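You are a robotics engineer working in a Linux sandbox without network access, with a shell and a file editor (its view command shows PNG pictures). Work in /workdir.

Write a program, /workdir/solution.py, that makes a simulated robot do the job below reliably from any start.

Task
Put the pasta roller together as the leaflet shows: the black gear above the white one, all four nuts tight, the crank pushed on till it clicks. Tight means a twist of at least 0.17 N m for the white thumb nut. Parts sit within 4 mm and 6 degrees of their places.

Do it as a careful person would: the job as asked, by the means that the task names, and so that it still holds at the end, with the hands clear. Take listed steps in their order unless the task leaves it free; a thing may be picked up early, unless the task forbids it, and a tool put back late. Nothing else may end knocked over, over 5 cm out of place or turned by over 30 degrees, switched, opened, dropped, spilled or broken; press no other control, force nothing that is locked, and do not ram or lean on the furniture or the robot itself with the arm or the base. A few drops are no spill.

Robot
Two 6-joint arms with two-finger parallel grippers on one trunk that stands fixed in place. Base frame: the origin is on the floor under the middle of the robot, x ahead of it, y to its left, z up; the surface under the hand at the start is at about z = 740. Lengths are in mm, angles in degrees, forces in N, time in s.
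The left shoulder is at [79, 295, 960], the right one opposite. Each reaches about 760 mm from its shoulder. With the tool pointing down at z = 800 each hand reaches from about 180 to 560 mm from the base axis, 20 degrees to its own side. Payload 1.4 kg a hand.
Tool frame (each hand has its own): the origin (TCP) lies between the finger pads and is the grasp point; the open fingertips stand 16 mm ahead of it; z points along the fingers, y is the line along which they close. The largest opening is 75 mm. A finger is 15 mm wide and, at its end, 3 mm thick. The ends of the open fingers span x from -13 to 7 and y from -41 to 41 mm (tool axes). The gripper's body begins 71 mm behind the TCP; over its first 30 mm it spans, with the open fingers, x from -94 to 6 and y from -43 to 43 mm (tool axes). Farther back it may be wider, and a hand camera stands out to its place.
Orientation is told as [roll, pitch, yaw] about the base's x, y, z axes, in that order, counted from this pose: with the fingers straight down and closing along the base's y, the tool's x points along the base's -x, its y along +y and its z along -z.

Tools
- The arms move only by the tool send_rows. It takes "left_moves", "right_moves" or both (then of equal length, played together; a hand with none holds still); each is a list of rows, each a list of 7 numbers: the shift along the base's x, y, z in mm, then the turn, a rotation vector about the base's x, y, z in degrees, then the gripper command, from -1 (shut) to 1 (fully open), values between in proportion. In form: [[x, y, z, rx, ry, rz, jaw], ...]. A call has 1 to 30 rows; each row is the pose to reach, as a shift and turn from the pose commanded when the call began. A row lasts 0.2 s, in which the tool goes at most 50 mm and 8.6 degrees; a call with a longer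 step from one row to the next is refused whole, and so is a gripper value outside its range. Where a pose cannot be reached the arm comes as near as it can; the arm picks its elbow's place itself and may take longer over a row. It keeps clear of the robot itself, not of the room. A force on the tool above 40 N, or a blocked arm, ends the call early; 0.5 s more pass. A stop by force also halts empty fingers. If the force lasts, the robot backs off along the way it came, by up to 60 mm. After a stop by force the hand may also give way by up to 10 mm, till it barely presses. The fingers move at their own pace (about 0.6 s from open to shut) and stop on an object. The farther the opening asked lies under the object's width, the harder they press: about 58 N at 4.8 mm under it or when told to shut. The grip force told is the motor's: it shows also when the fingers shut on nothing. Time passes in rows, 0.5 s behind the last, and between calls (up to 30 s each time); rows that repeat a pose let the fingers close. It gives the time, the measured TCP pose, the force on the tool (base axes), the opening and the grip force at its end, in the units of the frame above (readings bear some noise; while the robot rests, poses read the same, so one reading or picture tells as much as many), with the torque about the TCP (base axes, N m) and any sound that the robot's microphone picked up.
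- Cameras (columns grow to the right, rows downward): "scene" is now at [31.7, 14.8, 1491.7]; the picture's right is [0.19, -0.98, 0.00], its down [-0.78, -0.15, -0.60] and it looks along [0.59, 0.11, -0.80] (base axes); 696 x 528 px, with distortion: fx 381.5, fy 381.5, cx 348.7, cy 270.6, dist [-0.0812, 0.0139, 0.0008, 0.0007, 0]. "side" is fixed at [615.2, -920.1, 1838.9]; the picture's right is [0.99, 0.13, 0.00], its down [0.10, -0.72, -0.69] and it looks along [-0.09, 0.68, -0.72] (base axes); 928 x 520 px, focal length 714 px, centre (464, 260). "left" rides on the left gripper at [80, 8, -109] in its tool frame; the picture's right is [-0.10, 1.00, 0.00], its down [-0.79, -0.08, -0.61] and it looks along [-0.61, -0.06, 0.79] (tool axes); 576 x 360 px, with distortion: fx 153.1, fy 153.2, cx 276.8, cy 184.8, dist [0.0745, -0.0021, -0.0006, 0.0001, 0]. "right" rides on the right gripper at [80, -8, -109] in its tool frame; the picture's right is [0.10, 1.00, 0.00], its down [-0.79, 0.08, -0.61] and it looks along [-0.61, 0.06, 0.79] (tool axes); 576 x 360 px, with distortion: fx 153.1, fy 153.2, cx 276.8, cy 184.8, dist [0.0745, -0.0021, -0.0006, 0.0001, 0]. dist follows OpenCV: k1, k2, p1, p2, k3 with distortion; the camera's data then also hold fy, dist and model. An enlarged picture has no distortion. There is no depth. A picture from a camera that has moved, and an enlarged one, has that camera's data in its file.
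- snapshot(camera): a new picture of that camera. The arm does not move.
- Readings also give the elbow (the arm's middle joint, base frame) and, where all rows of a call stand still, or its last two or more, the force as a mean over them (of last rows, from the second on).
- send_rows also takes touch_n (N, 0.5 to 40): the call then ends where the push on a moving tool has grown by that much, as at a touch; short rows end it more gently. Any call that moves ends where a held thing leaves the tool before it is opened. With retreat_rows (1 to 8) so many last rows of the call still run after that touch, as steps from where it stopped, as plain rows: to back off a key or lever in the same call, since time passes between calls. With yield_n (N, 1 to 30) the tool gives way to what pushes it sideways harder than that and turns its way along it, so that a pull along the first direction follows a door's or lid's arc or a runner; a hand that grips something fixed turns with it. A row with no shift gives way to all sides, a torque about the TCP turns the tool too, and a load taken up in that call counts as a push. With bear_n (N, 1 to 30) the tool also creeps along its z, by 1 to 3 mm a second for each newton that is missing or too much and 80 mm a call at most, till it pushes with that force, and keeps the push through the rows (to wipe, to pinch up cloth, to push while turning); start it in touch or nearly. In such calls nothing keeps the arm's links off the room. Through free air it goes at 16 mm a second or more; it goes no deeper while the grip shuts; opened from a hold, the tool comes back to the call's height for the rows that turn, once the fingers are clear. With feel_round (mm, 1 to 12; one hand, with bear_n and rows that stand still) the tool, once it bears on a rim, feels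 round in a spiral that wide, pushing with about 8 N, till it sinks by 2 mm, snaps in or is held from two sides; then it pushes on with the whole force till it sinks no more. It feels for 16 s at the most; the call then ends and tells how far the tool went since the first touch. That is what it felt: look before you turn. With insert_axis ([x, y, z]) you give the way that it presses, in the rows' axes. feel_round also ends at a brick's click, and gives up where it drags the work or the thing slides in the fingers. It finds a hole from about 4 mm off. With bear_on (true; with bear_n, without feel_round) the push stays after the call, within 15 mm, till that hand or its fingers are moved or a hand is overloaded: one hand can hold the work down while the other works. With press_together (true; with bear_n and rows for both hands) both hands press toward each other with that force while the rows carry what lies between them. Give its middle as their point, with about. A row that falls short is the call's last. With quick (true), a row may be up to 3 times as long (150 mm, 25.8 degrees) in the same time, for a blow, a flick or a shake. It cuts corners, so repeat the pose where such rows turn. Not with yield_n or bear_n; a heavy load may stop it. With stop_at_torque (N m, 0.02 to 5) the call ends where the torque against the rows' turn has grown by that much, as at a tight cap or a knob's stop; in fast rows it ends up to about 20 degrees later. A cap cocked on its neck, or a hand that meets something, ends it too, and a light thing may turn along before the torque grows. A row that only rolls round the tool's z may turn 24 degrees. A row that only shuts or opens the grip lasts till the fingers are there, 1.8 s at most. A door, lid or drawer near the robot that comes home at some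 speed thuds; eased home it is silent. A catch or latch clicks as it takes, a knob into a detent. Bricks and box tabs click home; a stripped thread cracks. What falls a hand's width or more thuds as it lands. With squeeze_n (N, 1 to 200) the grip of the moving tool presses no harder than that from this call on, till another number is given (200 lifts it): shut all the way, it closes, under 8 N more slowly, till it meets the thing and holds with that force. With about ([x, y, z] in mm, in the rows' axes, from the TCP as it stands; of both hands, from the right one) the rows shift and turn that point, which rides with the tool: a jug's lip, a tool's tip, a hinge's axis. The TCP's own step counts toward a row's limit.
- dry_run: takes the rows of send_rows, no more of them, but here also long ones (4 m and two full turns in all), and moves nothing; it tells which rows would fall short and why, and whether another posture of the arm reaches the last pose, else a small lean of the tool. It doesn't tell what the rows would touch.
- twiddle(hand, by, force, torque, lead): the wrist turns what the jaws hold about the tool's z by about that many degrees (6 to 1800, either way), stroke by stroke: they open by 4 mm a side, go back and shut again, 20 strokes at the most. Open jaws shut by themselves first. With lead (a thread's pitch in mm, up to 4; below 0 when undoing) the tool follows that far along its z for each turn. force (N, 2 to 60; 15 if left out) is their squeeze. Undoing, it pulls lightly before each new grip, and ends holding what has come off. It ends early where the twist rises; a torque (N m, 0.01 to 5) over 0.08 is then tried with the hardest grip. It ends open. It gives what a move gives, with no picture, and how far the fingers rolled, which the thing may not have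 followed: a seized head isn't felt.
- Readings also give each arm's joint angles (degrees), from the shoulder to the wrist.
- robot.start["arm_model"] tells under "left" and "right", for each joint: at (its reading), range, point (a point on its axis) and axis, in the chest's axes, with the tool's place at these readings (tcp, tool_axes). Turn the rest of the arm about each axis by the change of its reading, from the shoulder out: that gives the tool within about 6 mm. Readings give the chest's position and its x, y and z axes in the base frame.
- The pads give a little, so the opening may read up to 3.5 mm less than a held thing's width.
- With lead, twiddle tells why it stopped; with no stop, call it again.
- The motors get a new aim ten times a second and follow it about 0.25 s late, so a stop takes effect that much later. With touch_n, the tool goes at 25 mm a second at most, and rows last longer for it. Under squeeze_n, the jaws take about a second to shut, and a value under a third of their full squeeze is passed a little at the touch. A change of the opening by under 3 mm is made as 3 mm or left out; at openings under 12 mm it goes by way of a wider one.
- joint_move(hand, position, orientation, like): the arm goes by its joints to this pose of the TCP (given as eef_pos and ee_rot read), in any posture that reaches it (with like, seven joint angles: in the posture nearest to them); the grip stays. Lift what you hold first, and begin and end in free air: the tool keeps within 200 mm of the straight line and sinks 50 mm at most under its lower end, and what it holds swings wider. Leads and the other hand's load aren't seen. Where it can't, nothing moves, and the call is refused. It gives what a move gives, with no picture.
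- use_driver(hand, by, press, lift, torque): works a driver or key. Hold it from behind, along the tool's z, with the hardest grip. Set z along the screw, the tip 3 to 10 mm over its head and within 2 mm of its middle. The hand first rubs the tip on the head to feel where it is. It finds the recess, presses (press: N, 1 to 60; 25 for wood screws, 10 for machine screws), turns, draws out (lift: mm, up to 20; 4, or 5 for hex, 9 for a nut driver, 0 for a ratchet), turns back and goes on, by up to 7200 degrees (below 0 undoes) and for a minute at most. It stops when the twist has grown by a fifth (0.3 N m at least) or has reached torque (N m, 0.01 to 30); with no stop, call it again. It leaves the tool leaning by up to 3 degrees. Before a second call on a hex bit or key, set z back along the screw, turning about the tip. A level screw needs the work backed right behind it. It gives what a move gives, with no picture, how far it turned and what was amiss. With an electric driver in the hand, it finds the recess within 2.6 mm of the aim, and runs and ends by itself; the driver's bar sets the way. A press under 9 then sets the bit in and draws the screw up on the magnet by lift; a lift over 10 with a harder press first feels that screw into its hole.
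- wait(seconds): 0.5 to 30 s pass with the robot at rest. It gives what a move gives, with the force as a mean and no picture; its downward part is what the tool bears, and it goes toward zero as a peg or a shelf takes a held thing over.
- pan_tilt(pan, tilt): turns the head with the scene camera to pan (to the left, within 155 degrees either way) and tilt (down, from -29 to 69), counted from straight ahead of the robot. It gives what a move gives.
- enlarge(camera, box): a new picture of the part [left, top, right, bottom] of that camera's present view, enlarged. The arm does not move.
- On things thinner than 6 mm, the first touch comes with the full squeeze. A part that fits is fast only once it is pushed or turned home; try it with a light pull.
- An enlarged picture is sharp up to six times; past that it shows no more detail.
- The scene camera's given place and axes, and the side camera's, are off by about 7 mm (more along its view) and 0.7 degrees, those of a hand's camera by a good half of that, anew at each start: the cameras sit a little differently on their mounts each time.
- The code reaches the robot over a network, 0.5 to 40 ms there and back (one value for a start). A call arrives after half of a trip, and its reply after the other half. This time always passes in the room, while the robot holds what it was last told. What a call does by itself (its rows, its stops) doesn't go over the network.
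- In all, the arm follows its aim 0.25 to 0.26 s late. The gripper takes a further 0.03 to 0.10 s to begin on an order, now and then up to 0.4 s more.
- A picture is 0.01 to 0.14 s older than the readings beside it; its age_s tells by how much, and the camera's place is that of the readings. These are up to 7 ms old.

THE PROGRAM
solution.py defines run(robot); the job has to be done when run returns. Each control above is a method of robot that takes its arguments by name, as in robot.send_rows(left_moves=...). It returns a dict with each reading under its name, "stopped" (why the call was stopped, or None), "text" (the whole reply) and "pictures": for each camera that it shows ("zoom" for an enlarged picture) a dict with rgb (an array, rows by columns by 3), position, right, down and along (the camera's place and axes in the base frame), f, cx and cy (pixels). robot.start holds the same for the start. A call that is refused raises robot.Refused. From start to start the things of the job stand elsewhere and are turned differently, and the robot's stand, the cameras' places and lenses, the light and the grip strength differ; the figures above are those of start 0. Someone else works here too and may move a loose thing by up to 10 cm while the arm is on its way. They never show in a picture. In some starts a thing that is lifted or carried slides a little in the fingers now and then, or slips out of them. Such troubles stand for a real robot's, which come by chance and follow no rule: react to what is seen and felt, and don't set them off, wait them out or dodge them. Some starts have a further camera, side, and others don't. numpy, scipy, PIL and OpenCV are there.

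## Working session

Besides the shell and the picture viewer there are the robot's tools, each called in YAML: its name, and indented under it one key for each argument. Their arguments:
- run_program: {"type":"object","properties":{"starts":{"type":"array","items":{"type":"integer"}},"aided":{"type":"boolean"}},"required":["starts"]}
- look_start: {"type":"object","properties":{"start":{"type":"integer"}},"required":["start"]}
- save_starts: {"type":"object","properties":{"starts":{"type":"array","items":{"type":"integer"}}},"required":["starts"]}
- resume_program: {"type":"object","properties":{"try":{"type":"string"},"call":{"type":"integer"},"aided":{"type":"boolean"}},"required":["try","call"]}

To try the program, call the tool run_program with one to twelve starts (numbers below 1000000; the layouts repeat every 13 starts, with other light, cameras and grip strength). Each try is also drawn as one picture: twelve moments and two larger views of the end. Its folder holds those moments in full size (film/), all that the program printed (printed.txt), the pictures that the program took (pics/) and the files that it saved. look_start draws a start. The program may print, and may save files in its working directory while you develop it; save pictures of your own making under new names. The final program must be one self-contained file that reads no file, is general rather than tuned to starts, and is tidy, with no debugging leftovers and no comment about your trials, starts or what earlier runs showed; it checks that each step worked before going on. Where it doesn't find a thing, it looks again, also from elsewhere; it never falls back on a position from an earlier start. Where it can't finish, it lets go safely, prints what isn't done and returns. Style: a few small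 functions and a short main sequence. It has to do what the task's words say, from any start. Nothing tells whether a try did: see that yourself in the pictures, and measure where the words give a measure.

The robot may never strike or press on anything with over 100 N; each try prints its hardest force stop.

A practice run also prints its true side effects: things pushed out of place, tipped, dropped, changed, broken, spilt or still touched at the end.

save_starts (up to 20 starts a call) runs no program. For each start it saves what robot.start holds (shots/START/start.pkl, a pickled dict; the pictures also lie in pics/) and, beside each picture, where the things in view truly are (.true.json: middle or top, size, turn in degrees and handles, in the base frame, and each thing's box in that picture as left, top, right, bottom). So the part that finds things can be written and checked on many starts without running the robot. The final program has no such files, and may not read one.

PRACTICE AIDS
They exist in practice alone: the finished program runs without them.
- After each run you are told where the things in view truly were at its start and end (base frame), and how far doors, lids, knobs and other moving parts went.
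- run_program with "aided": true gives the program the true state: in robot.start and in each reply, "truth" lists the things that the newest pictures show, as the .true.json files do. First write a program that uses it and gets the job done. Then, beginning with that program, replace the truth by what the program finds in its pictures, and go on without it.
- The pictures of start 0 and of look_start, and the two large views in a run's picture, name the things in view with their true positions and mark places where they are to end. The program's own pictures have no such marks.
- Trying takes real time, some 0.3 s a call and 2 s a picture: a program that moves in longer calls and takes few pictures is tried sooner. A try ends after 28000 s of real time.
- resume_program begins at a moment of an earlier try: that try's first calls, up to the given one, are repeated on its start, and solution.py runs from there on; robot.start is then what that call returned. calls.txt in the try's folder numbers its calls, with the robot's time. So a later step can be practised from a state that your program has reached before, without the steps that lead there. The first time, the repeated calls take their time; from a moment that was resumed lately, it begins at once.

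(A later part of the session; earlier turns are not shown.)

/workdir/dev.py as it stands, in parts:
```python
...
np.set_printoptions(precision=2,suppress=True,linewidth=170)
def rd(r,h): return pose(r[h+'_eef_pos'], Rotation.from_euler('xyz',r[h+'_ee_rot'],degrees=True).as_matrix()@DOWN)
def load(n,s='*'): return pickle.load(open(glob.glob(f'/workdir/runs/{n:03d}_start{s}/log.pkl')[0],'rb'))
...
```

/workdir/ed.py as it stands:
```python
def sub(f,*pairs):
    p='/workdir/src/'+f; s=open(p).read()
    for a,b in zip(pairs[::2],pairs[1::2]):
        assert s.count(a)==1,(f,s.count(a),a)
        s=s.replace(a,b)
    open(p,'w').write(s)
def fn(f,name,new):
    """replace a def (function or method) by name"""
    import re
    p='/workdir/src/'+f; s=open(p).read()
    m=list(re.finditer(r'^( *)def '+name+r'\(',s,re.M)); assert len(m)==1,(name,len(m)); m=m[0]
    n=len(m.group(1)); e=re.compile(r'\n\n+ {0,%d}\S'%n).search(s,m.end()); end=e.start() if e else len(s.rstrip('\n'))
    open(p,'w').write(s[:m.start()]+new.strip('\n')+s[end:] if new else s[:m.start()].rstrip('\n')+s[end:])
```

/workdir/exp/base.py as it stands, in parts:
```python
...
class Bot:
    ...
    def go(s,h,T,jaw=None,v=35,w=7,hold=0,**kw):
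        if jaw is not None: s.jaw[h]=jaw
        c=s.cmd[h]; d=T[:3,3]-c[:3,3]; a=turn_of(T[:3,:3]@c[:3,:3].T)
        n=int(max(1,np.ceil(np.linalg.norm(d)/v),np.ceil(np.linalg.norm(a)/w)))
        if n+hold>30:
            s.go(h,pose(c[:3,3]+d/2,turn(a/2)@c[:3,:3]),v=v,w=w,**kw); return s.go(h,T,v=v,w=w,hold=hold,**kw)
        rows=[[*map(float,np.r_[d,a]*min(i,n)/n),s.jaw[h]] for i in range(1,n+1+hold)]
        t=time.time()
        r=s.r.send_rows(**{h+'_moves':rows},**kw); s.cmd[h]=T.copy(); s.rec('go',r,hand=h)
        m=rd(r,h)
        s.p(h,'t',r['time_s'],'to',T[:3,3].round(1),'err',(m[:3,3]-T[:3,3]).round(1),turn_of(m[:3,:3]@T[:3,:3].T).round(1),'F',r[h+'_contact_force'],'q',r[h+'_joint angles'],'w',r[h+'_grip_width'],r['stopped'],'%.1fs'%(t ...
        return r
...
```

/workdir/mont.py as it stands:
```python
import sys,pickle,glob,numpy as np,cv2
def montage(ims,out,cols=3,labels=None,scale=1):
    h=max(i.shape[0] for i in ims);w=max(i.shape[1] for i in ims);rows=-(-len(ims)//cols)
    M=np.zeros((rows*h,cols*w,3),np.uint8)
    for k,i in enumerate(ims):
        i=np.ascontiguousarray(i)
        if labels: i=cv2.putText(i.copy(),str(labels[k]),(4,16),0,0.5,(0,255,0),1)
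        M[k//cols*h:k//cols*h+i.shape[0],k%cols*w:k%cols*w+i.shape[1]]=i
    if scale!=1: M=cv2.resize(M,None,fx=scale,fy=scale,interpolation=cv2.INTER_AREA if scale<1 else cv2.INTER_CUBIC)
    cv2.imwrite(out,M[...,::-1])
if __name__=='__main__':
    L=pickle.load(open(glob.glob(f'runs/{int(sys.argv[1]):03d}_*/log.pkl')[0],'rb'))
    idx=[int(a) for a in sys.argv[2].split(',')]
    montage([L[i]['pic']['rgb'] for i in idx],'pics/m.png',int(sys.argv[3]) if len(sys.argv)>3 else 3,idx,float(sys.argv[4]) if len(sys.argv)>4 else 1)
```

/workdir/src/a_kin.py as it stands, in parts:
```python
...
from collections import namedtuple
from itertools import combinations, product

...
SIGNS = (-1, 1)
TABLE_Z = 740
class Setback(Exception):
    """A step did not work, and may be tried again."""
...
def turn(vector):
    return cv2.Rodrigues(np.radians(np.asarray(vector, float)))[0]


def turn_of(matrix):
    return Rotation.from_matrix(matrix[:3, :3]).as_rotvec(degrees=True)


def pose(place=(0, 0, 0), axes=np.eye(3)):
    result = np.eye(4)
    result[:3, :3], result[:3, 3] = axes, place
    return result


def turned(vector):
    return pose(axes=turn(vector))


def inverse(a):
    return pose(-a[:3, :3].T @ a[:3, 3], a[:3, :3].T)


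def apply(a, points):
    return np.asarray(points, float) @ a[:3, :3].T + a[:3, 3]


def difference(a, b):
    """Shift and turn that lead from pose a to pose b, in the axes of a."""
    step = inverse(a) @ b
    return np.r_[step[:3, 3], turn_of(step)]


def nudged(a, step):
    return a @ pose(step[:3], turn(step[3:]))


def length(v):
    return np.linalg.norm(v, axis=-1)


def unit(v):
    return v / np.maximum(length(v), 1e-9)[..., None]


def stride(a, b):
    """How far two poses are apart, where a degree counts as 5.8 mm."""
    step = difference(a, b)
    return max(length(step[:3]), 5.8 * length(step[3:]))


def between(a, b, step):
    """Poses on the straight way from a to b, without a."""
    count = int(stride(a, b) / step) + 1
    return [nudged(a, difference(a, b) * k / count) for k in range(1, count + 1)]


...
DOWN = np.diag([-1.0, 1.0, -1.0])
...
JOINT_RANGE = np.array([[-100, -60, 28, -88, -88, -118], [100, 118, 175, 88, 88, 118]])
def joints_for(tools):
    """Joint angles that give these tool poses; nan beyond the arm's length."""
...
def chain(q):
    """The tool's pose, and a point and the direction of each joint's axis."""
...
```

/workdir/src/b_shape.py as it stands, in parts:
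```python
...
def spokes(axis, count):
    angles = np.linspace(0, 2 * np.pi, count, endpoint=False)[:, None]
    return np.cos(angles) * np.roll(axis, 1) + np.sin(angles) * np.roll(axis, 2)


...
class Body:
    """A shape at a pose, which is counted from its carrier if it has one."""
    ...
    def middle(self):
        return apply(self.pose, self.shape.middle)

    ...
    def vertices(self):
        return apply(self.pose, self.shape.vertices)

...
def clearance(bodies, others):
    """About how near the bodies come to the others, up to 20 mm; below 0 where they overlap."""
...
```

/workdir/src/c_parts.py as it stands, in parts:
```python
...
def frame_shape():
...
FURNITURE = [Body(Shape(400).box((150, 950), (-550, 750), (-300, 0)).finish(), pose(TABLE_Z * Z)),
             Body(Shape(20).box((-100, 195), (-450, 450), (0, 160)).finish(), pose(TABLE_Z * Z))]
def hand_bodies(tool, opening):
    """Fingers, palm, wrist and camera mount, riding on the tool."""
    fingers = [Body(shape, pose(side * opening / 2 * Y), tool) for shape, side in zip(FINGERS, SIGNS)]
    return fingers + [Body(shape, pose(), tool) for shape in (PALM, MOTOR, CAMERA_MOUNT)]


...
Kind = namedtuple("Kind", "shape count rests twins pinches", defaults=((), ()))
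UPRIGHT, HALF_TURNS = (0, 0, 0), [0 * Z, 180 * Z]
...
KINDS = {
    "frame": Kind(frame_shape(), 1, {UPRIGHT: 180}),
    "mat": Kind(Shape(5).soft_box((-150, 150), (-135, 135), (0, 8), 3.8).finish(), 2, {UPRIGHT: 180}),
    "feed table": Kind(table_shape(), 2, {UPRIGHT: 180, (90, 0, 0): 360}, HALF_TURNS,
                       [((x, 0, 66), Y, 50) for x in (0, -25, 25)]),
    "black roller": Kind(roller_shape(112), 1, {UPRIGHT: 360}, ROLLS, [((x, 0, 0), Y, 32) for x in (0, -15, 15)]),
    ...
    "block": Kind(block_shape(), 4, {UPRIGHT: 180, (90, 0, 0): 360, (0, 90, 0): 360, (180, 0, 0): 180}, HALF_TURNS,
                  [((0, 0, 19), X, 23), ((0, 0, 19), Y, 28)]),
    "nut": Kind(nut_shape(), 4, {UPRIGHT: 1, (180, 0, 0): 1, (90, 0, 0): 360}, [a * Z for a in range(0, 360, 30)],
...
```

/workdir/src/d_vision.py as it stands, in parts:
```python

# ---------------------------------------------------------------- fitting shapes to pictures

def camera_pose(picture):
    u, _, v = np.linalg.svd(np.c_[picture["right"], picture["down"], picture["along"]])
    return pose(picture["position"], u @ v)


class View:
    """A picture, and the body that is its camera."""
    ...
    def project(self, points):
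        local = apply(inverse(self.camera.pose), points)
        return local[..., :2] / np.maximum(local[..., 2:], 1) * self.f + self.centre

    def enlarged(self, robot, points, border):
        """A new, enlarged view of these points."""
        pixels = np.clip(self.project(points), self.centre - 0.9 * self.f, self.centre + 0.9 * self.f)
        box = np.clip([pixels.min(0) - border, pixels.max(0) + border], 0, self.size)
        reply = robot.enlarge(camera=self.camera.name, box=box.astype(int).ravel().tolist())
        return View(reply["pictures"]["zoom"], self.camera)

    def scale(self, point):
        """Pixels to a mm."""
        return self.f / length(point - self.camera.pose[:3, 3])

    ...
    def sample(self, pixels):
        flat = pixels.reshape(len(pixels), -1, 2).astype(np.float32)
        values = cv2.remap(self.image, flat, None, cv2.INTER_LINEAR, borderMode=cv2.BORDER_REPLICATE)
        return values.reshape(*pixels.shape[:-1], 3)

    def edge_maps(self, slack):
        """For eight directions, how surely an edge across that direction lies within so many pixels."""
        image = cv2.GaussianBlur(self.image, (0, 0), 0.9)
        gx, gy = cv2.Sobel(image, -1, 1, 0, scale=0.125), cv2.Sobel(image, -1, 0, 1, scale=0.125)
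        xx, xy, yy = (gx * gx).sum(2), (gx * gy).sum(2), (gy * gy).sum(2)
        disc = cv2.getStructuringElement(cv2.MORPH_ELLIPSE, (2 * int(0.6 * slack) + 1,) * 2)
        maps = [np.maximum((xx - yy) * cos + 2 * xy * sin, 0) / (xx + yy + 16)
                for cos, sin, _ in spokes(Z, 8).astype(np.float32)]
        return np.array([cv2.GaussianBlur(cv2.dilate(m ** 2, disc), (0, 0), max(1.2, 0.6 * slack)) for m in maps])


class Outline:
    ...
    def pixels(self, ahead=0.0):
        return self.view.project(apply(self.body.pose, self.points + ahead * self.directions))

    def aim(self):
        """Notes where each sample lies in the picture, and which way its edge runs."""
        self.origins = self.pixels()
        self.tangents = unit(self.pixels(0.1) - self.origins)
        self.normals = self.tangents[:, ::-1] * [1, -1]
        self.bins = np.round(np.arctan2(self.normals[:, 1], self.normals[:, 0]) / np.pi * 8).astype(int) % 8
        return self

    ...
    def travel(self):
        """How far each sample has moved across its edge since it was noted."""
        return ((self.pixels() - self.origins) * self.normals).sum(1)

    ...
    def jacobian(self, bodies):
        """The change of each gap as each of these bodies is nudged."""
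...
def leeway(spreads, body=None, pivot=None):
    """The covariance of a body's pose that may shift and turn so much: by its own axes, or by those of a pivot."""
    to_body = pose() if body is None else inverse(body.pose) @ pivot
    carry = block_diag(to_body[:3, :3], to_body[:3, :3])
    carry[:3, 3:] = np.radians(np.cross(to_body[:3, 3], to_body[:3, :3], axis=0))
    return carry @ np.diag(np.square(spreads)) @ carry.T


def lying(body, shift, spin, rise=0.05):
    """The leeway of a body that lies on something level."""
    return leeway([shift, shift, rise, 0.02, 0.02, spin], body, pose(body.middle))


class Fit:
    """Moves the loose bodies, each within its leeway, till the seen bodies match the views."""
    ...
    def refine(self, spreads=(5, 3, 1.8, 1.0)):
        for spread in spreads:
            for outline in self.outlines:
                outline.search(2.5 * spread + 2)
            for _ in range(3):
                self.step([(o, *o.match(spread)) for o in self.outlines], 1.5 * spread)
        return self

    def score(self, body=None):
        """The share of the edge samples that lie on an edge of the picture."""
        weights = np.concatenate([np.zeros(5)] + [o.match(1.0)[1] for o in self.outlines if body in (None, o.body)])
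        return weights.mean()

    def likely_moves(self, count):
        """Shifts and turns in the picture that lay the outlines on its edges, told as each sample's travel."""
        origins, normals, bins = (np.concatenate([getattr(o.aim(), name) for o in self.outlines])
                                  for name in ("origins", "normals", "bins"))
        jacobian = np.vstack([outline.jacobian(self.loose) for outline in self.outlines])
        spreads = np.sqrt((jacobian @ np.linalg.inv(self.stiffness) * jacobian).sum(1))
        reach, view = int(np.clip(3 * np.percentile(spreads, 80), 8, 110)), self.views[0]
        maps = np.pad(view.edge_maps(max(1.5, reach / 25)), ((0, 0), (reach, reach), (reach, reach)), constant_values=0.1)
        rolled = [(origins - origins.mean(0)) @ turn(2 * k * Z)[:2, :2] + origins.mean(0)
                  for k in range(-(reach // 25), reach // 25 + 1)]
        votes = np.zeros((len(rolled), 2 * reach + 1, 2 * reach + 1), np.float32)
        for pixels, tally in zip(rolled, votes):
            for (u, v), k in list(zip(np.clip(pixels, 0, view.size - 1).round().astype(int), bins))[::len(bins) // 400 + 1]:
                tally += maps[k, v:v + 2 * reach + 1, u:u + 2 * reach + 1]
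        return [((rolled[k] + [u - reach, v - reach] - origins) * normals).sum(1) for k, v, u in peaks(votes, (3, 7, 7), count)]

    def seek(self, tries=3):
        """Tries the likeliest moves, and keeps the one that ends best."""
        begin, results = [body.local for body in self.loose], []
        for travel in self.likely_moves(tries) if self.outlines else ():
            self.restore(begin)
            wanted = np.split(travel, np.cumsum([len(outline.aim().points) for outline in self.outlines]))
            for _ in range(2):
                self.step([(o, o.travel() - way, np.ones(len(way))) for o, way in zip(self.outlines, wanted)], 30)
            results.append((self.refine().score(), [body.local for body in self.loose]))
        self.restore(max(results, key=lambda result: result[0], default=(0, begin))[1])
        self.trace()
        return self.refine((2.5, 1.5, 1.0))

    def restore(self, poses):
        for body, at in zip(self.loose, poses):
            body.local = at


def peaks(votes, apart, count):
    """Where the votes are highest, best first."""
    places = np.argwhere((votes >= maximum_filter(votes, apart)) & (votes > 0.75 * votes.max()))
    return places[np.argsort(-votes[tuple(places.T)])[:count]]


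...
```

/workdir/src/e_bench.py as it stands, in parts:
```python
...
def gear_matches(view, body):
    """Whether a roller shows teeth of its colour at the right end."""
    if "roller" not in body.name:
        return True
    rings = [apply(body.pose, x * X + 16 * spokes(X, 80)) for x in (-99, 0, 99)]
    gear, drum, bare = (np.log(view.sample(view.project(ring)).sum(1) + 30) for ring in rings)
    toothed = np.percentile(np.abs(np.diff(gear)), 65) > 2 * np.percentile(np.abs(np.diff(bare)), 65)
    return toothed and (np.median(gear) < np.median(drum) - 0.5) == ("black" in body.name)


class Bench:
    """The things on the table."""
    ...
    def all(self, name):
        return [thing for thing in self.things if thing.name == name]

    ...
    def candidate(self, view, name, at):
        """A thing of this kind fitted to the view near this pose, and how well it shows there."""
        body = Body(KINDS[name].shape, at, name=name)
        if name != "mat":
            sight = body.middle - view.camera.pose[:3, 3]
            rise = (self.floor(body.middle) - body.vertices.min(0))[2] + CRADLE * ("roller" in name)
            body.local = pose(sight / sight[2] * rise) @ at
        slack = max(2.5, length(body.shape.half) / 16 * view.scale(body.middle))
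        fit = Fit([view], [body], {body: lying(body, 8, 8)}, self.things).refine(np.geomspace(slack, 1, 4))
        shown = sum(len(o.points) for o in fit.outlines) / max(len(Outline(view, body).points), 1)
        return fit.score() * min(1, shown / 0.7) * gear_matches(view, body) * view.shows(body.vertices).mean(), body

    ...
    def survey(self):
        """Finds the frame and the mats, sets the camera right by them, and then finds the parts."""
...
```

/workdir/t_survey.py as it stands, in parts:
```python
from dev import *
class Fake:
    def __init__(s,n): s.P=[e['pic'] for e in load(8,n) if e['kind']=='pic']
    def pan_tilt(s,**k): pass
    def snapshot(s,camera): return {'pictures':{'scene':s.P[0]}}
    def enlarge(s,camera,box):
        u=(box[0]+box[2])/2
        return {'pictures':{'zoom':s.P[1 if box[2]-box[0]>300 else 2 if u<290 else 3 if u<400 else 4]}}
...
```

View /workdir/pics/m.png

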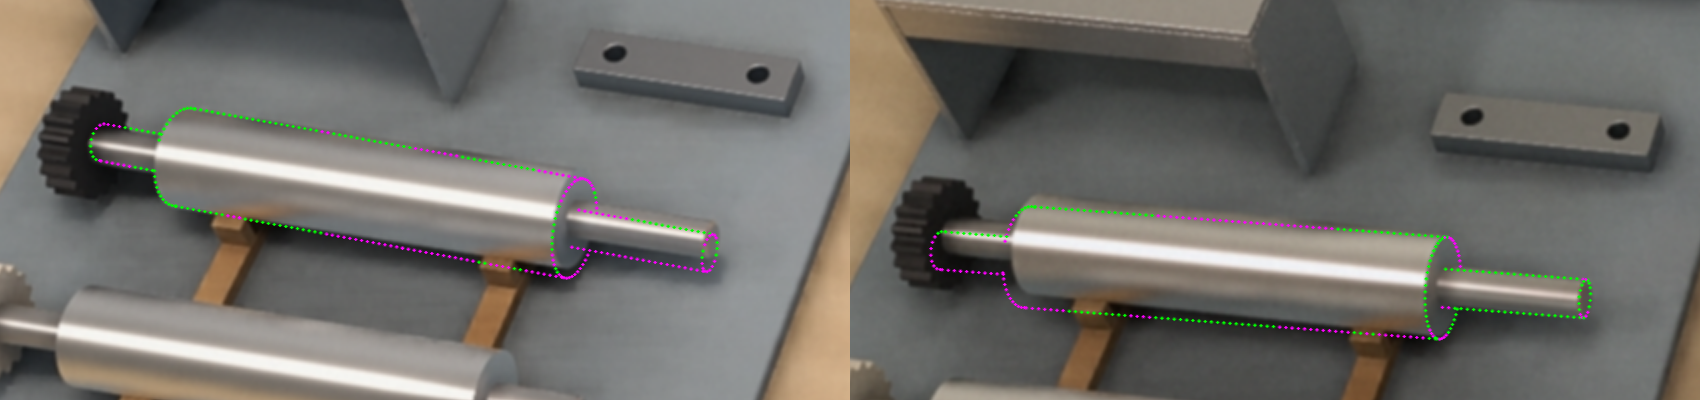

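```bash
cd /workdir && cat > /tmp/e.py <<'E'
import sys; sys.path.insert(0,'/workdir')
from ed import *
fn('d_vision.py','likely_moves','''
    def likely_moves(self, count):
        """Shifts and turns in the picture that lay the outlines on its edges, told as each sample's travel."""
        origins, normals, bins = (np.concatenate([getattr(o.aim(), name) for o in self.outlines])
                                  for name in ("origins", "normals", "bins"))
        view, swirl = self.views[0], (origins - origins.mean(0))[:, ::-1] * [1, -1]
        swirl /= length(swirl).mean()
        moves = np.c_[(swirl * normals).sum(1), normals[:, ::-1]]
        gains = np.linalg.pinv(moves) @ np.vstack([outline.jacobian(self.loose) for outline in self.outlines])
        twist, *shifts = 2.5 * np.sqrt(np.diag(gains @ np.linalg.inv(self.stiffness) @ gains.T))
        reach = int(np.clip(max(shifts), 8, 110))
        slack = max(2, reach // 25)
        maps = np.pad(view.edge_maps(slack), ((0, 0), (reach, reach), (reach, reach)), constant_values=0.1)
        twists = np.linspace(-twist, twist, 2 * int(min(twist / slack / 1.5, 4)) + 3)
        votes, some = np.zeros((len(twists), 2 * reach + 1, 2 * reach + 1), np.float32), slice(0, None, len(bins) // 300 + 1)
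        for twist, tally in zip(twists, votes):
            for (u, v), k in zip(np.clip(origins + twist * swirl, 0, view.size - 1)[some].round().astype(int), bins[some]):
                tally += maps[k, v:v + 2 * reach + 1, u:u + 2 * reach + 1]
        return [moves @ [twists[k], v - reach, u - reach] for k, v, u in peaks(votes, (3, 7, 7), count)]
''')
fn('d_vision.py','edge_maps','''
    @lru_cache(maxsize=6)
    def edge_maps(self, slack):
        """For eight directions, how surely an edge across that direction lies within so many pixels."""
        image = cv2.GaussianBlur(self.image, (0, 0), 0.9)
        gx, gy = cv2.Sobel(image, -1, 1, 0, scale=0.125), cv2.Sobel(image, -1, 0, 1, scale=0.125)
        xx, xy, yy = (gx * gx).sum(2), (gx * gy).sum(2), (gy * gy).sum(2)
        disc = cv2.getStructuringElement(cv2.MORPH_ELLIPSE, (2 * int(0.6 * slack) + 1,) * 2)
        maps = [np.maximum((xx - yy) * cos + 2 * xy * sin, 0) / (xx + yy + 16)
                for cos, sin, _ in spokes(Z, 8).astype(np.float32)]
        return np.array([cv2.GaussianBlur(cv2.dilate(m ** 2, disc), (0, 0), max(1.2, 0.6 * slack)) for m in maps])
''')
sub('a_kin.py','from itertools','from functools import lru_cache\nfrom itertools')
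sub('e_bench.py','''        slack = max(2.5, length(body.shape.half) / 16 * view.scale(body.middle))
        fit = Fit([view], [body], {body: lying(body, 8, 8)}, self.things).refine(np.geomspace(slack, 1, 4))
''','''        fit = Fit([view], [body], {body: lying(body, 4, 2.5)}, self.things).seek(1)
''')
sub('d_vision.py','results.append((self.refine().score()','results.append((self.refine((3.5, 2, 1.2)).score()','return self.refine((2.5, 1.5, 1.0))','return self.refine((2, 1))')
E
python /tmp/e.py; python t_survey.py 6 8 9 10 12
```

```text
6 13s {} [ 0.09 -0.47 -1.99 -0.61 -0.48  0.35]
   frame [0.77] false 0.40 [-12.7  -8.9   0. ]
   mat [0.73 0.81] false 0.52
   feed table [0.87 0.79] false 0.40 [-13.   -8.4  -0. ] [-11.9  -7.5  -0. ]
   black roller [0.8] false 0.00 [-12.8  -8.3  -0. ]
   white roller [0.78] false 0.37 [-12.3  -8.5  -0. ]
   tray [0.77] false 0.35 [-11.2  -8.2  -0. ]
   crank [0.75] false 0.30
   bridge [0.92 0.92] false 0.41 [-11.7  -8.4  -0.2] [-11.5  -7.8  -0.2]
   block [0.82 0.83 0.81 0.79] false 0.63 [-10.6  -9.2   0. ] [-10.9  -9.1   0. ] [-10.3  -9.3   0. ] [-10.   -9.5   0. ]
   nut [0.9  0.9  0.91 0.88] false 0.43 [-10.5  -9.1  -0. ] [-10.7  -8.8  -0. ] [-9.9 -9.2 -0. ] [-10.2  -9.2  -0. ]
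8 12s {'black roller': 1} [-0.08 -1.8  -9.92 -0.53  0.21 -0.18]
   frame [0.79] false 0.33 [-3.4 -0.7 -0. ]
   mat [0.74 0.79] false 0.69
   feed table [0.83 0.73] false 0.42 [-0.8  0.1  0. ] [-0.5 -0.3  0. ]
   black roller [] false 0.00
   white roller [0.77] false 0.38 [-1.4  0.2 -0. ]
   tray [0.7] false 0.40 [-2.6 -1.1 -0. ]
   crank [0.75] false 0.39
   bridge [0.86 0.86] false 0.49 [-1.2 -0.5 -0.2] [-1.5 -0.2 -0.2]
   block [0.79 0.8  0.78 0.77] false 0.26 [-4.9 -0.3  0. ] [-3.9 -0.2  0. ] [-4.9 -0.5  0. ] [-5.  -0.7 -0. ]
   nut [0.93 0.92 0.9  0.87] false 0.43 [-3.6 -1.2 -0. ] [-4.7 -1.5 -0. ] [-4.7 -1.7 -0. ] [-4.7 -1.8 -0. ]
9 8s {} [  0.05  -2.45 -12.24  -0.81  -0.2    0.14]
   frame [0.75] false 0.37 [ 1.   3.6 -0. ]
   mat [0.78 0.8 ] false 0.65
   feed table [0.84 0.75] false 0.46 [-0.9  5.7  0. ] [-0.7  6.   0. ]
   black roller [0.76] false 0.00 [-1.   4.8 -0. ]
   white roller [0.79] false 0.00 [-1.4  3.9 -0. ]
   tray [0.67] false 0.41 [ 6.8  4.1 -0. ]
   crank [0.77] false 0.29
   bridge [0.88 0.88] false 0.47 [-0.   5.4 -0.2] [ 0.2  5.6 -0.2]
   block [0.79 0.75 0.79 0.78] false 0.58 [ 5.5  2.1 -0. ] [ 4.4  2.3 -0. ] [ 5.7  2.  -0. ] [4.3 2.4 0. ]
   nut [0.89 0.91 0.9  0.9 ] false 0.38 [4.4 3.7 0. ] [ 6.  3. -0.] [5.8 3.2 0. ] [4.6 3.4 0. ]
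10 9s {} [ 0.05  1.16  3.2   0.75 -0.16  0.09]
   frame [0.69] false 0.40 [-8.8 -1.3 -0. ]
   mat [0.77 0.78] false 0.61
   feed table [0.75 0.65] false 0.52 [-7.1 -0.9 -0. ] [-6.9 -1.4 -0. ]
   black roller [0.6] false 0.00 [-7.2 -1.2 -0. ]
   white roller [0.71] false 0.00 [-7.6 -0.6 -0. ]
   tray [0.72] false 0.29 [-6.8 -2.3 -0. ]
   crank [0.74] false 0.24
   bridge [0.87 0.86] false 0.32 [-7.5 -1.  -0.2] [-7.4 -1.  -0.2]
   block [0.78 0.67 0.69 0.69] false 0.45 [-8.8 -1.9 -0. ] [-8.5 -2.  -0. ] [-8.3 -2.3 -0. ] [-9.  -1.6 -0. ]
   nut [0.92 0.86 0.9  0.89] false 0.35 [-8.1 -2.   0. ] [-8.3 -1.8  0. ] [-8.6 -2.6 -0. ] [-7.9 -2.2  0. ]
12 8s {} [ 0.12  0.06 -2.1   0.55 -0.18  0.15]
   frame [0.77] false 0.37 [-3.6 -1.2 -0. ]
   mat [0.78 0.82] false 0.61
   feed table [0.85 0.77] false 0.47 [-1.5 -1.   0. ] [-1.3 -1.1  0. ]
   black roller [0.79] false 0.00 [-2.  -0.3 -0. ]
   white roller [0.74] false 0.33 [-2.3 -0.  -0. ]
   tray [0.86] false 0.36 [-4.5 -2.2 -0. ]
   crank [0.74] false 0.39
   bridge [0.9  0.91] false 0.47 [-2.4 -1.2 -0.2] [-2.1 -1.4 -0.2]
   block [0.74 0.79 0.78 0.77] false 0.57 [-3.8 -1.6  0. ] [-4.  -1.7  0. ] [-4.2 -1.9 -0. ] [-3.6 -1.5  0. ]
   nut [0.91 0.93 0.94 0.87] false 0.38 [-3.6 -1.9 -0. ] [-3.4 -1.7 -0. ] [-3.8 -2.1 -0. ] [-4.1 -2.3 -0. ]
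```

```bash
cd /workdir && cat > t_r.py <<'E'
import sys; sys.argv=sys.argv[:1]
exec(open('t_survey.py').read())
import dev
dev.gear_matches=lambda v,b:True
for n in (6,8,9,10,12):
    S.clear(); F=Fake(n); b=Bench(F); b.survey()
    v=View(F.P[2],b.whole.camera)
    for nm in ('black roller','white roller'):
      for s,x in sorted(S[nm],key=lambda c:-c[0])[:4]:
        if s<0.45: continue
        o=[]
        for xs,r in (((-99,0,99),16),((-100,0,100),17.5)):
            g,d,e=(np.log(v.sample(v.project(apply(x.pose,k*X+r*spokes(X,80)))).sum(1)+30) for k in xs)
            o+=[np.percentile(abs(np.diff(g)),65),np.percentile(abs(np.diff(e)),65),np.median(g)-np.median(d)]
        print(n,nm,'%.2f'%s,x.middle.round(0),turn_of(x.pose)[2].round(),np.array(o))
E
python t_r.py
```

```text
6 black roller 0.80 [480. 388. 770.] -88.0 [ 0.14  0.07 -0.87  0.14  0.06 -0.88]
6 black roller 0.77 [410. 393. 770.] 92.0 [ 0.01  0.07 -0.07  0.01  0.07 -0.02]
6 black roller 0.76 [480. 396. 770.] 92.0 [0.07 0.13 0.   0.06 0.14 0.07]
6 black roller 0.71 [410. 385. 770.] -88.0 [0.07 0.01 0.07 0.07 0.01 0.06]
6 white roller 0.81 [480. 387. 770.] 92.0 [0.07 0.14 0.01 0.06 0.12 0.07]
6 white roller 0.78 [410. 395. 770.] -88.0 [0.07 0.01 0.07 0.07 0.01 0.07]
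6 white roller 0.78 [480. 397. 770.] -88.0 [ 0.14  0.07 -0.88  0.15  0.06 -0.89]
6 white roller 0.49 [382. 386. 770.] 92.0 [ 0.03  0.03 -0.01  0.03  0.03 -0.01]
8 black roller 0.78 [433. 435. 770.] 90.0 [ 0.01  0.08 -0.11  0.01  0.07 -0.04]
8 black roller 0.73 [503. 427. 770.] -90.0 [ 0.09  0.05 -0.94  0.13  0.06 -0.91]
8 black roller 0.71 [503. 435. 770.] 90.0 [0.05 0.09 0.02 0.05 0.12 0.04]
8 black roller 0.57 [433. 446. 770.] -90.0 [0.02 0.07 0.19 0.02 0.07 0.24]
8 white roller 0.79 [433. 426. 770.] 90.0 [ 0.01  0.07 -0.11  0.01  0.08 -0.04]
8 white roller 0.78 [433. 436. 770.] -90.0 [0.08 0.01 0.12 0.07 0.01 0.13]
8 white roller 0.75 [503. 426. 770.] 90.0 [0.05 0.09 0.02 0.05 0.13 0.04]
9 black roller 0.77 [429. 435. 770.] 91.0 [ 0.01  0.05 -0.18  0.01  0.05 -0.13]
9 black roller 0.76 [499. 428. 770.] -89.0 [ 0.12  0.05 -0.91  0.13  0.06 -0.85]
9 black roller 0.73 [499. 436. 770.] 91.0 [ 0.05  0.12 -0.04  0.06  0.13  0.03]
9 black roller 0.56 [428. 449. 770.] -89.0 [0.01 0.09 0.15 0.01 0.08 0.18]
9 white roller 0.82 [429. 426. 770.] 91.0 [ 0.01  0.05 -0.18  0.01  0.05 -0.13]
9 white roller 0.77 [499. 427. 770.] 91.0 [ 0.05  0.11 -0.04  0.06  0.13  0.03]
9 white roller 0.73 [499. 437. 770.] -89.0 [ 0.12  0.05 -0.92  0.14  0.06 -0.86]
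9 white roller 0.72 [429. 436. 770.] -89.0 [0.05 0.01 0.09 0.05 0.01 0.05]
10 black roller 0.73 [414. 419. 770.] 93.0 [ 0.01  0.06 -0.21  0.01  0.06 -0.15]
10 black roller 0.60 [485. 415. 770.] -87.0 [ 0.1   0.04 -1.    0.14  0.05 -0.89]
10 black roller 0.57 [484. 423. 770.] 93.0 [ 0.04  0.1  -0.1   0.05  0.12 -0.04]
10 white roller 0.77 [415. 410. 770.] 93.0 [ 0.01  0.06 -0.22  0.01  0.06 -0.15]
10 white roller 0.75 [414. 420. 770.] -87.0 [0.06 0.01 0.22 0.06 0.01 0.23]
10 white roller 0.60 [485. 414. 770.] 93.0 [ 0.04  0.11 -0.1   0.05  0.13 -0.04]
12 black roller 0.79 [519. 422. 770.] -90.0 [ 0.16  0.05 -0.92  0.14  0.06 -0.88]
12 black roller 0.77 [519. 430. 770.] 91.0 [ 0.05  0.16 -0.02  0.06  0.13  0.03]
12 black roller 0.75 [449. 429. 770.] 90.0 [ 0.01  0.07 -0.09  0.01  0.07 -0.04]
12 black roller 0.57 [449. 440. 770.] -90.0 [0.02 0.08 0.19 0.02 0.09 0.24]
12 white roller 0.80 [519. 421. 770.] 90.0 [ 0.05  0.15 -0.02  0.05  0.13  0.03]
12 white roller 0.76 [449. 420. 770.] 90.0 [ 0.01  0.07 -0.09  0.01  0.07 -0.04]
12 white roller 0.74 [449. 430. 770.] -90.0 [0.07 0.01 0.14 0.07 0.01 0.13]
```

```bash
cd /workdir && cat > /tmp/e.py <<'E'
import sys; sys.path.insert(0,'/workdir')
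from ed import *
sub('e_bench.py','x * X + 16 * spokes(X, 80)) for x in (-99, 0, 99)','x * X + 17 * spokes(X, 80)) for x in (-100, 0, 100)','65) > 2 * np','65) > 1.3 * np')
fn('d_vision.py','enlarged','''
    def enlarged(self, robot, points, border):
        """A new, enlarged view of these points."""
        pixels = np.clip(self.project(points), self.centre - 0.9 * self.f, self.centre + 0.9 * self.f)
        middle, half = (pixels.min(0) + pixels.max(0)) / 2, ((np.ptp(pixels, axis=0) / 2 + border) / self.size).max() * self.size
        box = np.clip([middle - half, middle + half], 0, self.size)
        reply = robot.enlarge(camera=self.camera.name, box=box.astype(int).ravel().tolist())
        return View(reply["pictures"]["zoom"], self.camera)
''')
sub('c_parts.py','''"frame": Kind(frame_shape(), 1, {UPRIGHT: 180}),''','''"frame": Kind(frame_shape(), 1, {UPRIGHT: 180}, [0 * Z], [((a * 80, -27, 66), X, 16) for a in SIGNS]),''',
'[((0, 0, 19), X, 23), ((0, 0, 19), Y, 28)]','[((0, 0, 22), X, 23), ((0, 0, 22), Y, 28)]')
E
python /tmp/e.py
cat >> src/a_kin.py <<'E'


def raised(q, rise):
    """Joint angles with the hand so much higher, drawn in and tilted as far as the arm needs that."""
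    tool, outward = chain(q)[0], turn(q[0] * Z) @ X
    tries = joints_for(np.array([pose(max(rise, 0) * Z - back * outward) @ tool for back in range(0, 150, 3)]))
    return np.clip(tries[(tries[:, 2] > min(q[2], 40) - 0.1).argmax()], *JOINT_RANGE)
E
cat > src/f_arm.py <<'E'


# ---------------------------------------------------------------- an arm

STIFFNESS = np.radians([80e3, 80e3, 80e3, 20e3, 10e3, 10e3])  # of the joints, in N mm for a degree
TRAIL = np.array([0.15, 0.5, 0.5, 0.45, 0.45, 0.45])  # how far friction holds each joint back
PLAY = np.array([0.13, 0.03, 0.03, 0, 0, 0])
# How far off the readings may be: at the joints, at the shoulder, at the tool, and at the tool in one posture alone
MISREADINGS = np.repeat([4, 15, 1.3, 3, 0.4, 1.2, 0.25], [6, 3, 3, 3, 3, 3, 3])


class Arm:
    """Keeps track of where a hand truly is, and takes it to true poses in spite of its soft joints."""

    def __init__(self, robot, name, side):
        self.robot, self.name, self.shoulder = robot, name, pose((60, 300 * side, 960))
        self.rest = np.array([45 * side, -15, 110, 85, 0, 0.0])
        self.errors, self.doubt = np.zeros(24), np.diag(MISREADINGS ** 2)
        self.sag, self.sides, self.jaw = np.array([0, -0.3, 0.3, -0.2, 0, 0]), np.zeros(6), 75
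        self.tool, self.held = Body(None, pose()), None
        self.aim = self.read = self.reading(robot.start)
        self.note(robot.start)
        picture = robot.start["pictures"][name]
        mount = inverse(self.shoulder @ chain(self.read)[0]) @ camera_pose(picture)
        self.whole = View(picture, Body(None, mount, self.tool, name))

    def reading(self, reply):
        axes = Rotation.from_euler("xyz", reply[self.name + "_ee_rot"], degrees=True).as_matrix() @ DOWN
        return joints_for(inverse(self.shoulder) @ pose(reply[self.name + "_eef_pos"], axes))

    def note(self, reply):
        moved = self.reading(reply) - self.read
        self.reply, self.read, self.width = reply, self.read + moved, reply[self.name + "_grip_width"]
        kept = np.repeat([1, np.exp(-np.abs(moved).sum() / 100 - 0.01)], [18, 6])
        self.errors, self.doubt = self.errors * kept, self.doubt * np.outer(kept, kept) + np.diag(MISREADINGS ** 2 * (1 - kept ** 2))
        self.q = self.read - PLAY * self.sides
        self.tool.local = self.tool_at(self.q)

    def tool_at(self, q, change=0):
        joints, shoulder, tool, here = (self.errors + change).reshape(4, 6)
        return nudged(nudged(nudged(self.shoulder, shoulder) @ chain(q + joints)[0], tool), here)

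    def joints_at(self, tools):
        joints, shoulder, tool, here = self.errors.reshape(4, 6)
        return joints_for(inverse(nudged(self.shoulder, shoulder)) @ tools @ inverse(nudged(nudged(pose(), tool), here))) - joints

    def locate(self, view, seen, loose):
        """Corrects the hand's pose by a view of things, if the first of them shows well."""
        expected = self.tool.pose
        slopes = np.array([difference(expected, self.tool_at(self.q, 0.1 * change)) / 0.1 for change in np.eye(24)]).T
        spread = slopes @ self.doubt @ slopes.T
        fit = Fit([view], seen, {self.tool: spread, **loose}, self.bodies()).seek()
        if fit.score(seen[0]) < 0.4:
            fit.restore(fit.priors)
            raise Setback(f"the {seen[0].name} does not show where it was")
        gain = self.doubt @ slopes.T @ np.linalg.inv(spread)
        self.errors = self.errors + gain @ difference(expected, self.tool.pose)
        self.doubt = self.doubt - gain @ (spread - np.linalg.inv(fit.hessian)[:6, :6]) @ gain.T
        self.errors[18:] += difference(self.tool_at(self.q), self.tool.pose)

    def bodies(self, tool=None):
        """The hand and what it holds, as they are or would be at this pose."""
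        carrier = self.tool if tool is None else Body(None, tool)
        return hand_bodies(carrier, self.width) + ([Body(self.held.shape, self.held.local, carrier)] if self.held else [])

    def send(self, aims, **options):
        """Commands these joint angles, one for a row."""
        for first in range(0, len(aims), 30):
            begin, *stops = [chain(aim)[0] for aim in [self.aim, *aims[first:first + 30]]]
            rows = [np.r_[at[:3, 3] - begin[:3, 3], turn_of(at @ inverse(begin)), self.jaw / 37.5 - 1].tolist() for at in stops]
            self.note(self.robot.send_rows(**{self.name + "_moves": rows}, **options))
            self.aim, stopped = aims[first + len(rows) - 1], self.reply["stopped"]
            if stopped:
                self.take_up()
                raise Setback(stopped)

    def take_up(self):
        """Makes the pose that is read the commanded one."""
        self.aim = self.read
        self.note(self.robot.joint_move(hand=self.name, position=self.reply[self.name + "_eef_pos"],
                                        orientation=self.reply[self.name + "_ee_rot"]))

    def strain(self, q, force):
        """By how much the joints give way under a force at the tool."""
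        tool, points, axes = chain(q + self.errors[:6])
        return np.cross(axes, tool[:3, 3] - points) @ force / STIFFNESS

    def play(self, stops, push=0 * Z, **options):
        """Goes through these joint angles, one for a row, and pushes on what it meets with this force."""
        aims, limit = [self.aim], 145 if options.get("quick") else 48
        for before, q in zip([self.q, *stops], stops):
            self.sides = np.clip(self.sides + (q - before) / 0.1, -1, 1)
            aim = q + self.sag + (TRAIL + PLAY) * self.sides + self.strain(q, push)
            aims += list(np.linspace(aims[-1], aim, int(stride(chain(aims[-1])[0], chain(aim)[0]) / limit) + 2)[1:])
        self.send(aims[1:], **options)

    def follow(self, *legs, pace=42, **options):
        """Goes along lists of joint angles, easing in and out of each; the pace is in mm for a row."""
        stops = [self.q]
        for leg in legs:
            way = np.array([stops[-1], *leg])
            if np.isnan(way).any():
                raise Setback("a pose is out of reach")
            tools = [chain(q)[0] for q in way]
            gone = np.cumsum([0] + [stride(a, b) + 1e-6 for a, b in zip(tools, tools[1:])])
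            count = int(gone[-1] / pace + min(2.5, gone[-1] / 2) + 1)
            speeds = np.minimum(np.minimum(np.arange(count) + 1, np.arange(count)[::-1] + 0.6), 2.5)
            stops += list(np.transpose([np.interp(np.cumsum(speeds) / speeds.sum() * gone[-1], gone, angles) for angles in way.T]))
        self.play(stops[1:], **options)

    def glide(self, *tools, **options):
        """Goes straight from pose to pose."""
        self.follow(*[self.joints_at(np.array(between(a, b, 10))) for a, b in zip([self.tool.pose, *tools], tools)], **options)

    def travel(self, goal, things):
        """Goes to these joint angles, over whatever is in the way."""
        obstacles = FURNITURE + [thing for thing in things if thing is not self.held]
        for level in range(TABLE_Z + 30, TABLE_Z + 300, 20):
            up, over = (raised(q, level - self.tool_at(q)[2, 3]) for q in (self.q, goal))
            way = np.linspace(up, over, int(np.abs(over - up).sum() / 6) + 2)
            if all(clearance(self.bodies(self.tool_at(q)), obstacles) > 14 for q in way):
                break
        self.follow(np.linspace(self.q, up, 4), way, np.linspace(over, goal, 4))

    def grip(self, width, **options):
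        self.jaw = min(width, 75)
        self.send([self.aim], **options)

    def relax(self):
        """Stops pushing."""
        self.send(np.linspace(self.aim, self.read + self.sag, int(stride(chain(self.aim)[0], chain(self.read)[0]) / 30) + 2)[1:])

    def prepare(self):
        """Goes out of the head's view, and learns from the fingers' outlines where the hand's camera sits."""
        self.take_up()
        self.travel(self.rest, [])
        view = self.whole.enlarged(self.robot, apply(self.tool.pose, [(-10, -60, -40), (-10, 60, -40), (0, 0, 16)]), 25)
        Fit([view], self.bodies()[:2], {view.camera: leeway([3.5, 3.5, 4.5, 0.35, 0.35, 0.35])}).seek()
E
cat > src/g_plan.py <<'E'


# ---------------------------------------------------------------- choosing how to take a part

TIP = 16  # how far the fingertips stand ahead of the grasp point
Grip = namedtuple("Grip", "tool lean width pinch cost")  # the tool's pose in the part's axes; the lean goes as it shuts
Move = namedtuple("Move", "arm grip goal")


def grips(part, pinches, leans=(0,)):
    """The ways to take a part from above, with the fingertips clear of what it lies on."""
    floor, found = part.vertices[:, 2].min() + 1.5, []
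    for rank, way, roll, lean in product(pinches, SIGNS, range(-174, 181, 6), leans):
        middle, axis, width = KINDS[part.name].pinches[rank]
        ahead = turn(roll * axis) @ unit(np.cross(axis, np.cross(axis, Z + 1e-6 * X)))
        tool = pose(middle, np.c_[np.cross(way * axis, ahead), way * axis, ahead])
        at = part.pose @ tool @ turned(lean * X)
        tilt = np.degrees(np.arccos(np.clip(-at[2, 2], -1, 1)))
        if tilt < 56:
            tips = apply(at, list(product((-3, 7), (-width / 2 - 8, width / 2 + 8), [TIP])))
            least = max((tips[:, 2].min() - floor) / at[2, 2], 0)
            found += [Grip(tool @ pose(-back * Z), lean, width, rank, 0.5 * tilt + 2 * rank + 2 * abs(lean) + 0.4 * back)
                      for back in np.arange(least, max(least, 12) + 0.1, 4)]
    return found


def strain_cost(arm, tools):
    """How awkward these poses are for an arm; infinite where it can't reach them."""
    q = arm.joints_at(tools)
    spare = np.nan_to_num(np.minimum(q - JOINT_RANGE[0], JOINT_RANGE[1] - q), nan=-1)
    cost = np.maximum(1 - spare / [10, 10, 25, 5, 10, 8], 0) @ [10, 10, 12, 8, 10, 8]
    return np.where(spare.min(-1) < 0, np.inf, cost)


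def move_costs(arms, at, ways, goals, entry):
    """For each arm, goal and grip, how awkward it is to bring a part from this pose down into the goal."""
    takes = at @ np.array([grip.tool @ turned(grip.lean * X) for grip in ways])
    puts = np.array(goals)[:, None] @ np.array([grip.tool for grip in ways])
    plain = [grip.cost for grip in ways] + 0.7 * np.degrees(np.arccos(np.clip(-puts[..., 2, 2], -1, 1)))
    return np.array([plain + strain_cost(arm, takes) + np.maximum(strain_cost(arm, puts), strain_cost(arm, pose((entry + 20) * Z) @ puts))
                     for arm in arms])


def best_move(arms, part, ways, goals, things, entry=0):
    """The least awkward way to bring a part to one of the goals, with room for the hand; None if there is none."""
    if not (ways and goals):
        return None
    costs, best, least = move_costs(arms, part.pose, ways, goals, entry), None, np.inf
    others = FURNITURE + [thing for thing in things if thing is not part]

    @lru_cache(None)
    def room(k, goal=None):
        at, grip = part.pose if goal is None else goals[goal], ways[k]
        hand = hand_bodies(Body(None, at @ grip.tool @ turned(grip.lean * (goal is None) * X)), opening(grip.width, goal is None))
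        return min(clearance(hand, others), clearance(hand[2:], [Body(part.shape, at)]))

    for index in np.argsort(costs, axis=None)[:3000]:
        arm, goal, k = np.unravel_index(index, costs.shape)
        if costs.flat[index] >= least:
            break
        if room(k) > 0.8 and room(k, goal) > 0.8:
            cost = costs.flat[index] + 1.5 * max(5 - room(k), 5 - room(k, goal), 0)
            if cost < least:
                best, least = Move(arms[arm], ways[k], goals[goal]), cost
    return best


def opening(width, taking):
    return min(width + (16 if taking else 7), 75)
E
grep -n "joint_move" -A3 runs/007_start1/log.txt | head; sed -n 1,200p runs/007_start1/log.txt | tail -30 | cut -c1-400
```

```text
right_moment: [-0.03, 0.02, 0.0]
right_grip_width: 74.9
right_finger_force: 0.1
right_joint angles: [-27.0, 5.7, 0.0, 93.4, 80.5, 90.8, -26.7]
right_elbow: [100.9, -321.1, 1222.9]
chest position: [-0.2, 0.1, 959.8]
chest axes: [[1.0, 0.0, 0.0], [0.0, 1.0, 0.0001], [0.0, -0.0001, 1.0]]
head pan, tilt: [0.0, 62.0]
left t 53.6 to [301.8 331.2 805.3] err [-2.4 -0.4 -2.2] [-0.2  0.8 -0. ] F [-0.1, -0.3, -3.0] q [-7.5, 17.5, 0.0, 128.3, 34.6, 89.7, -0.2] w 7.9 None 1.4s
time_s: 53.6
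left_eef_pos: [299.4, 330.8, 803.1]
left_ee_rot: [-0.3, 0.3, 7.3]
left_contact_force: [-0.1, -0.3, -3.0]
left_moment: [-0.02, -0.05, 0.05]
left_grip_width: 7.9
left_finger_force: 0.0
left_joint angles: [-7.5, 17.5, 0.0, 128.3, 34.6, 89.7, -0.2]
left_elbow: [159.1, 312.9, 1212.0]
right_eef_pos: [281.9, -437.9, 1002.8]
right_ee_rot: [-0.9, -0.1, -0.3]
right_contact_force: [-0.1, 0.2, 1.4]
right_moment: [-0.03, -0.01, -0.05]
right_grip_width: 74.9
right_finger_force: 0.0
right_joint angles: [-27.0, 5.7, 0.0, 93.4, 80.5, 90.8, -26.7]
right_elbow: [100.9, -321.1, 1222.9]
left joints allow a turn about the tool's z of: [120.0, -120.0]
chest position: [-0.2, 0.1, 959.8]
chest axes: [[1.0, 0.0, 0.0], [0.0, 1.0, 0.0], [0.0, 0.0, 1.0]]
head pan, tilt: [0.0, 62.0]
```

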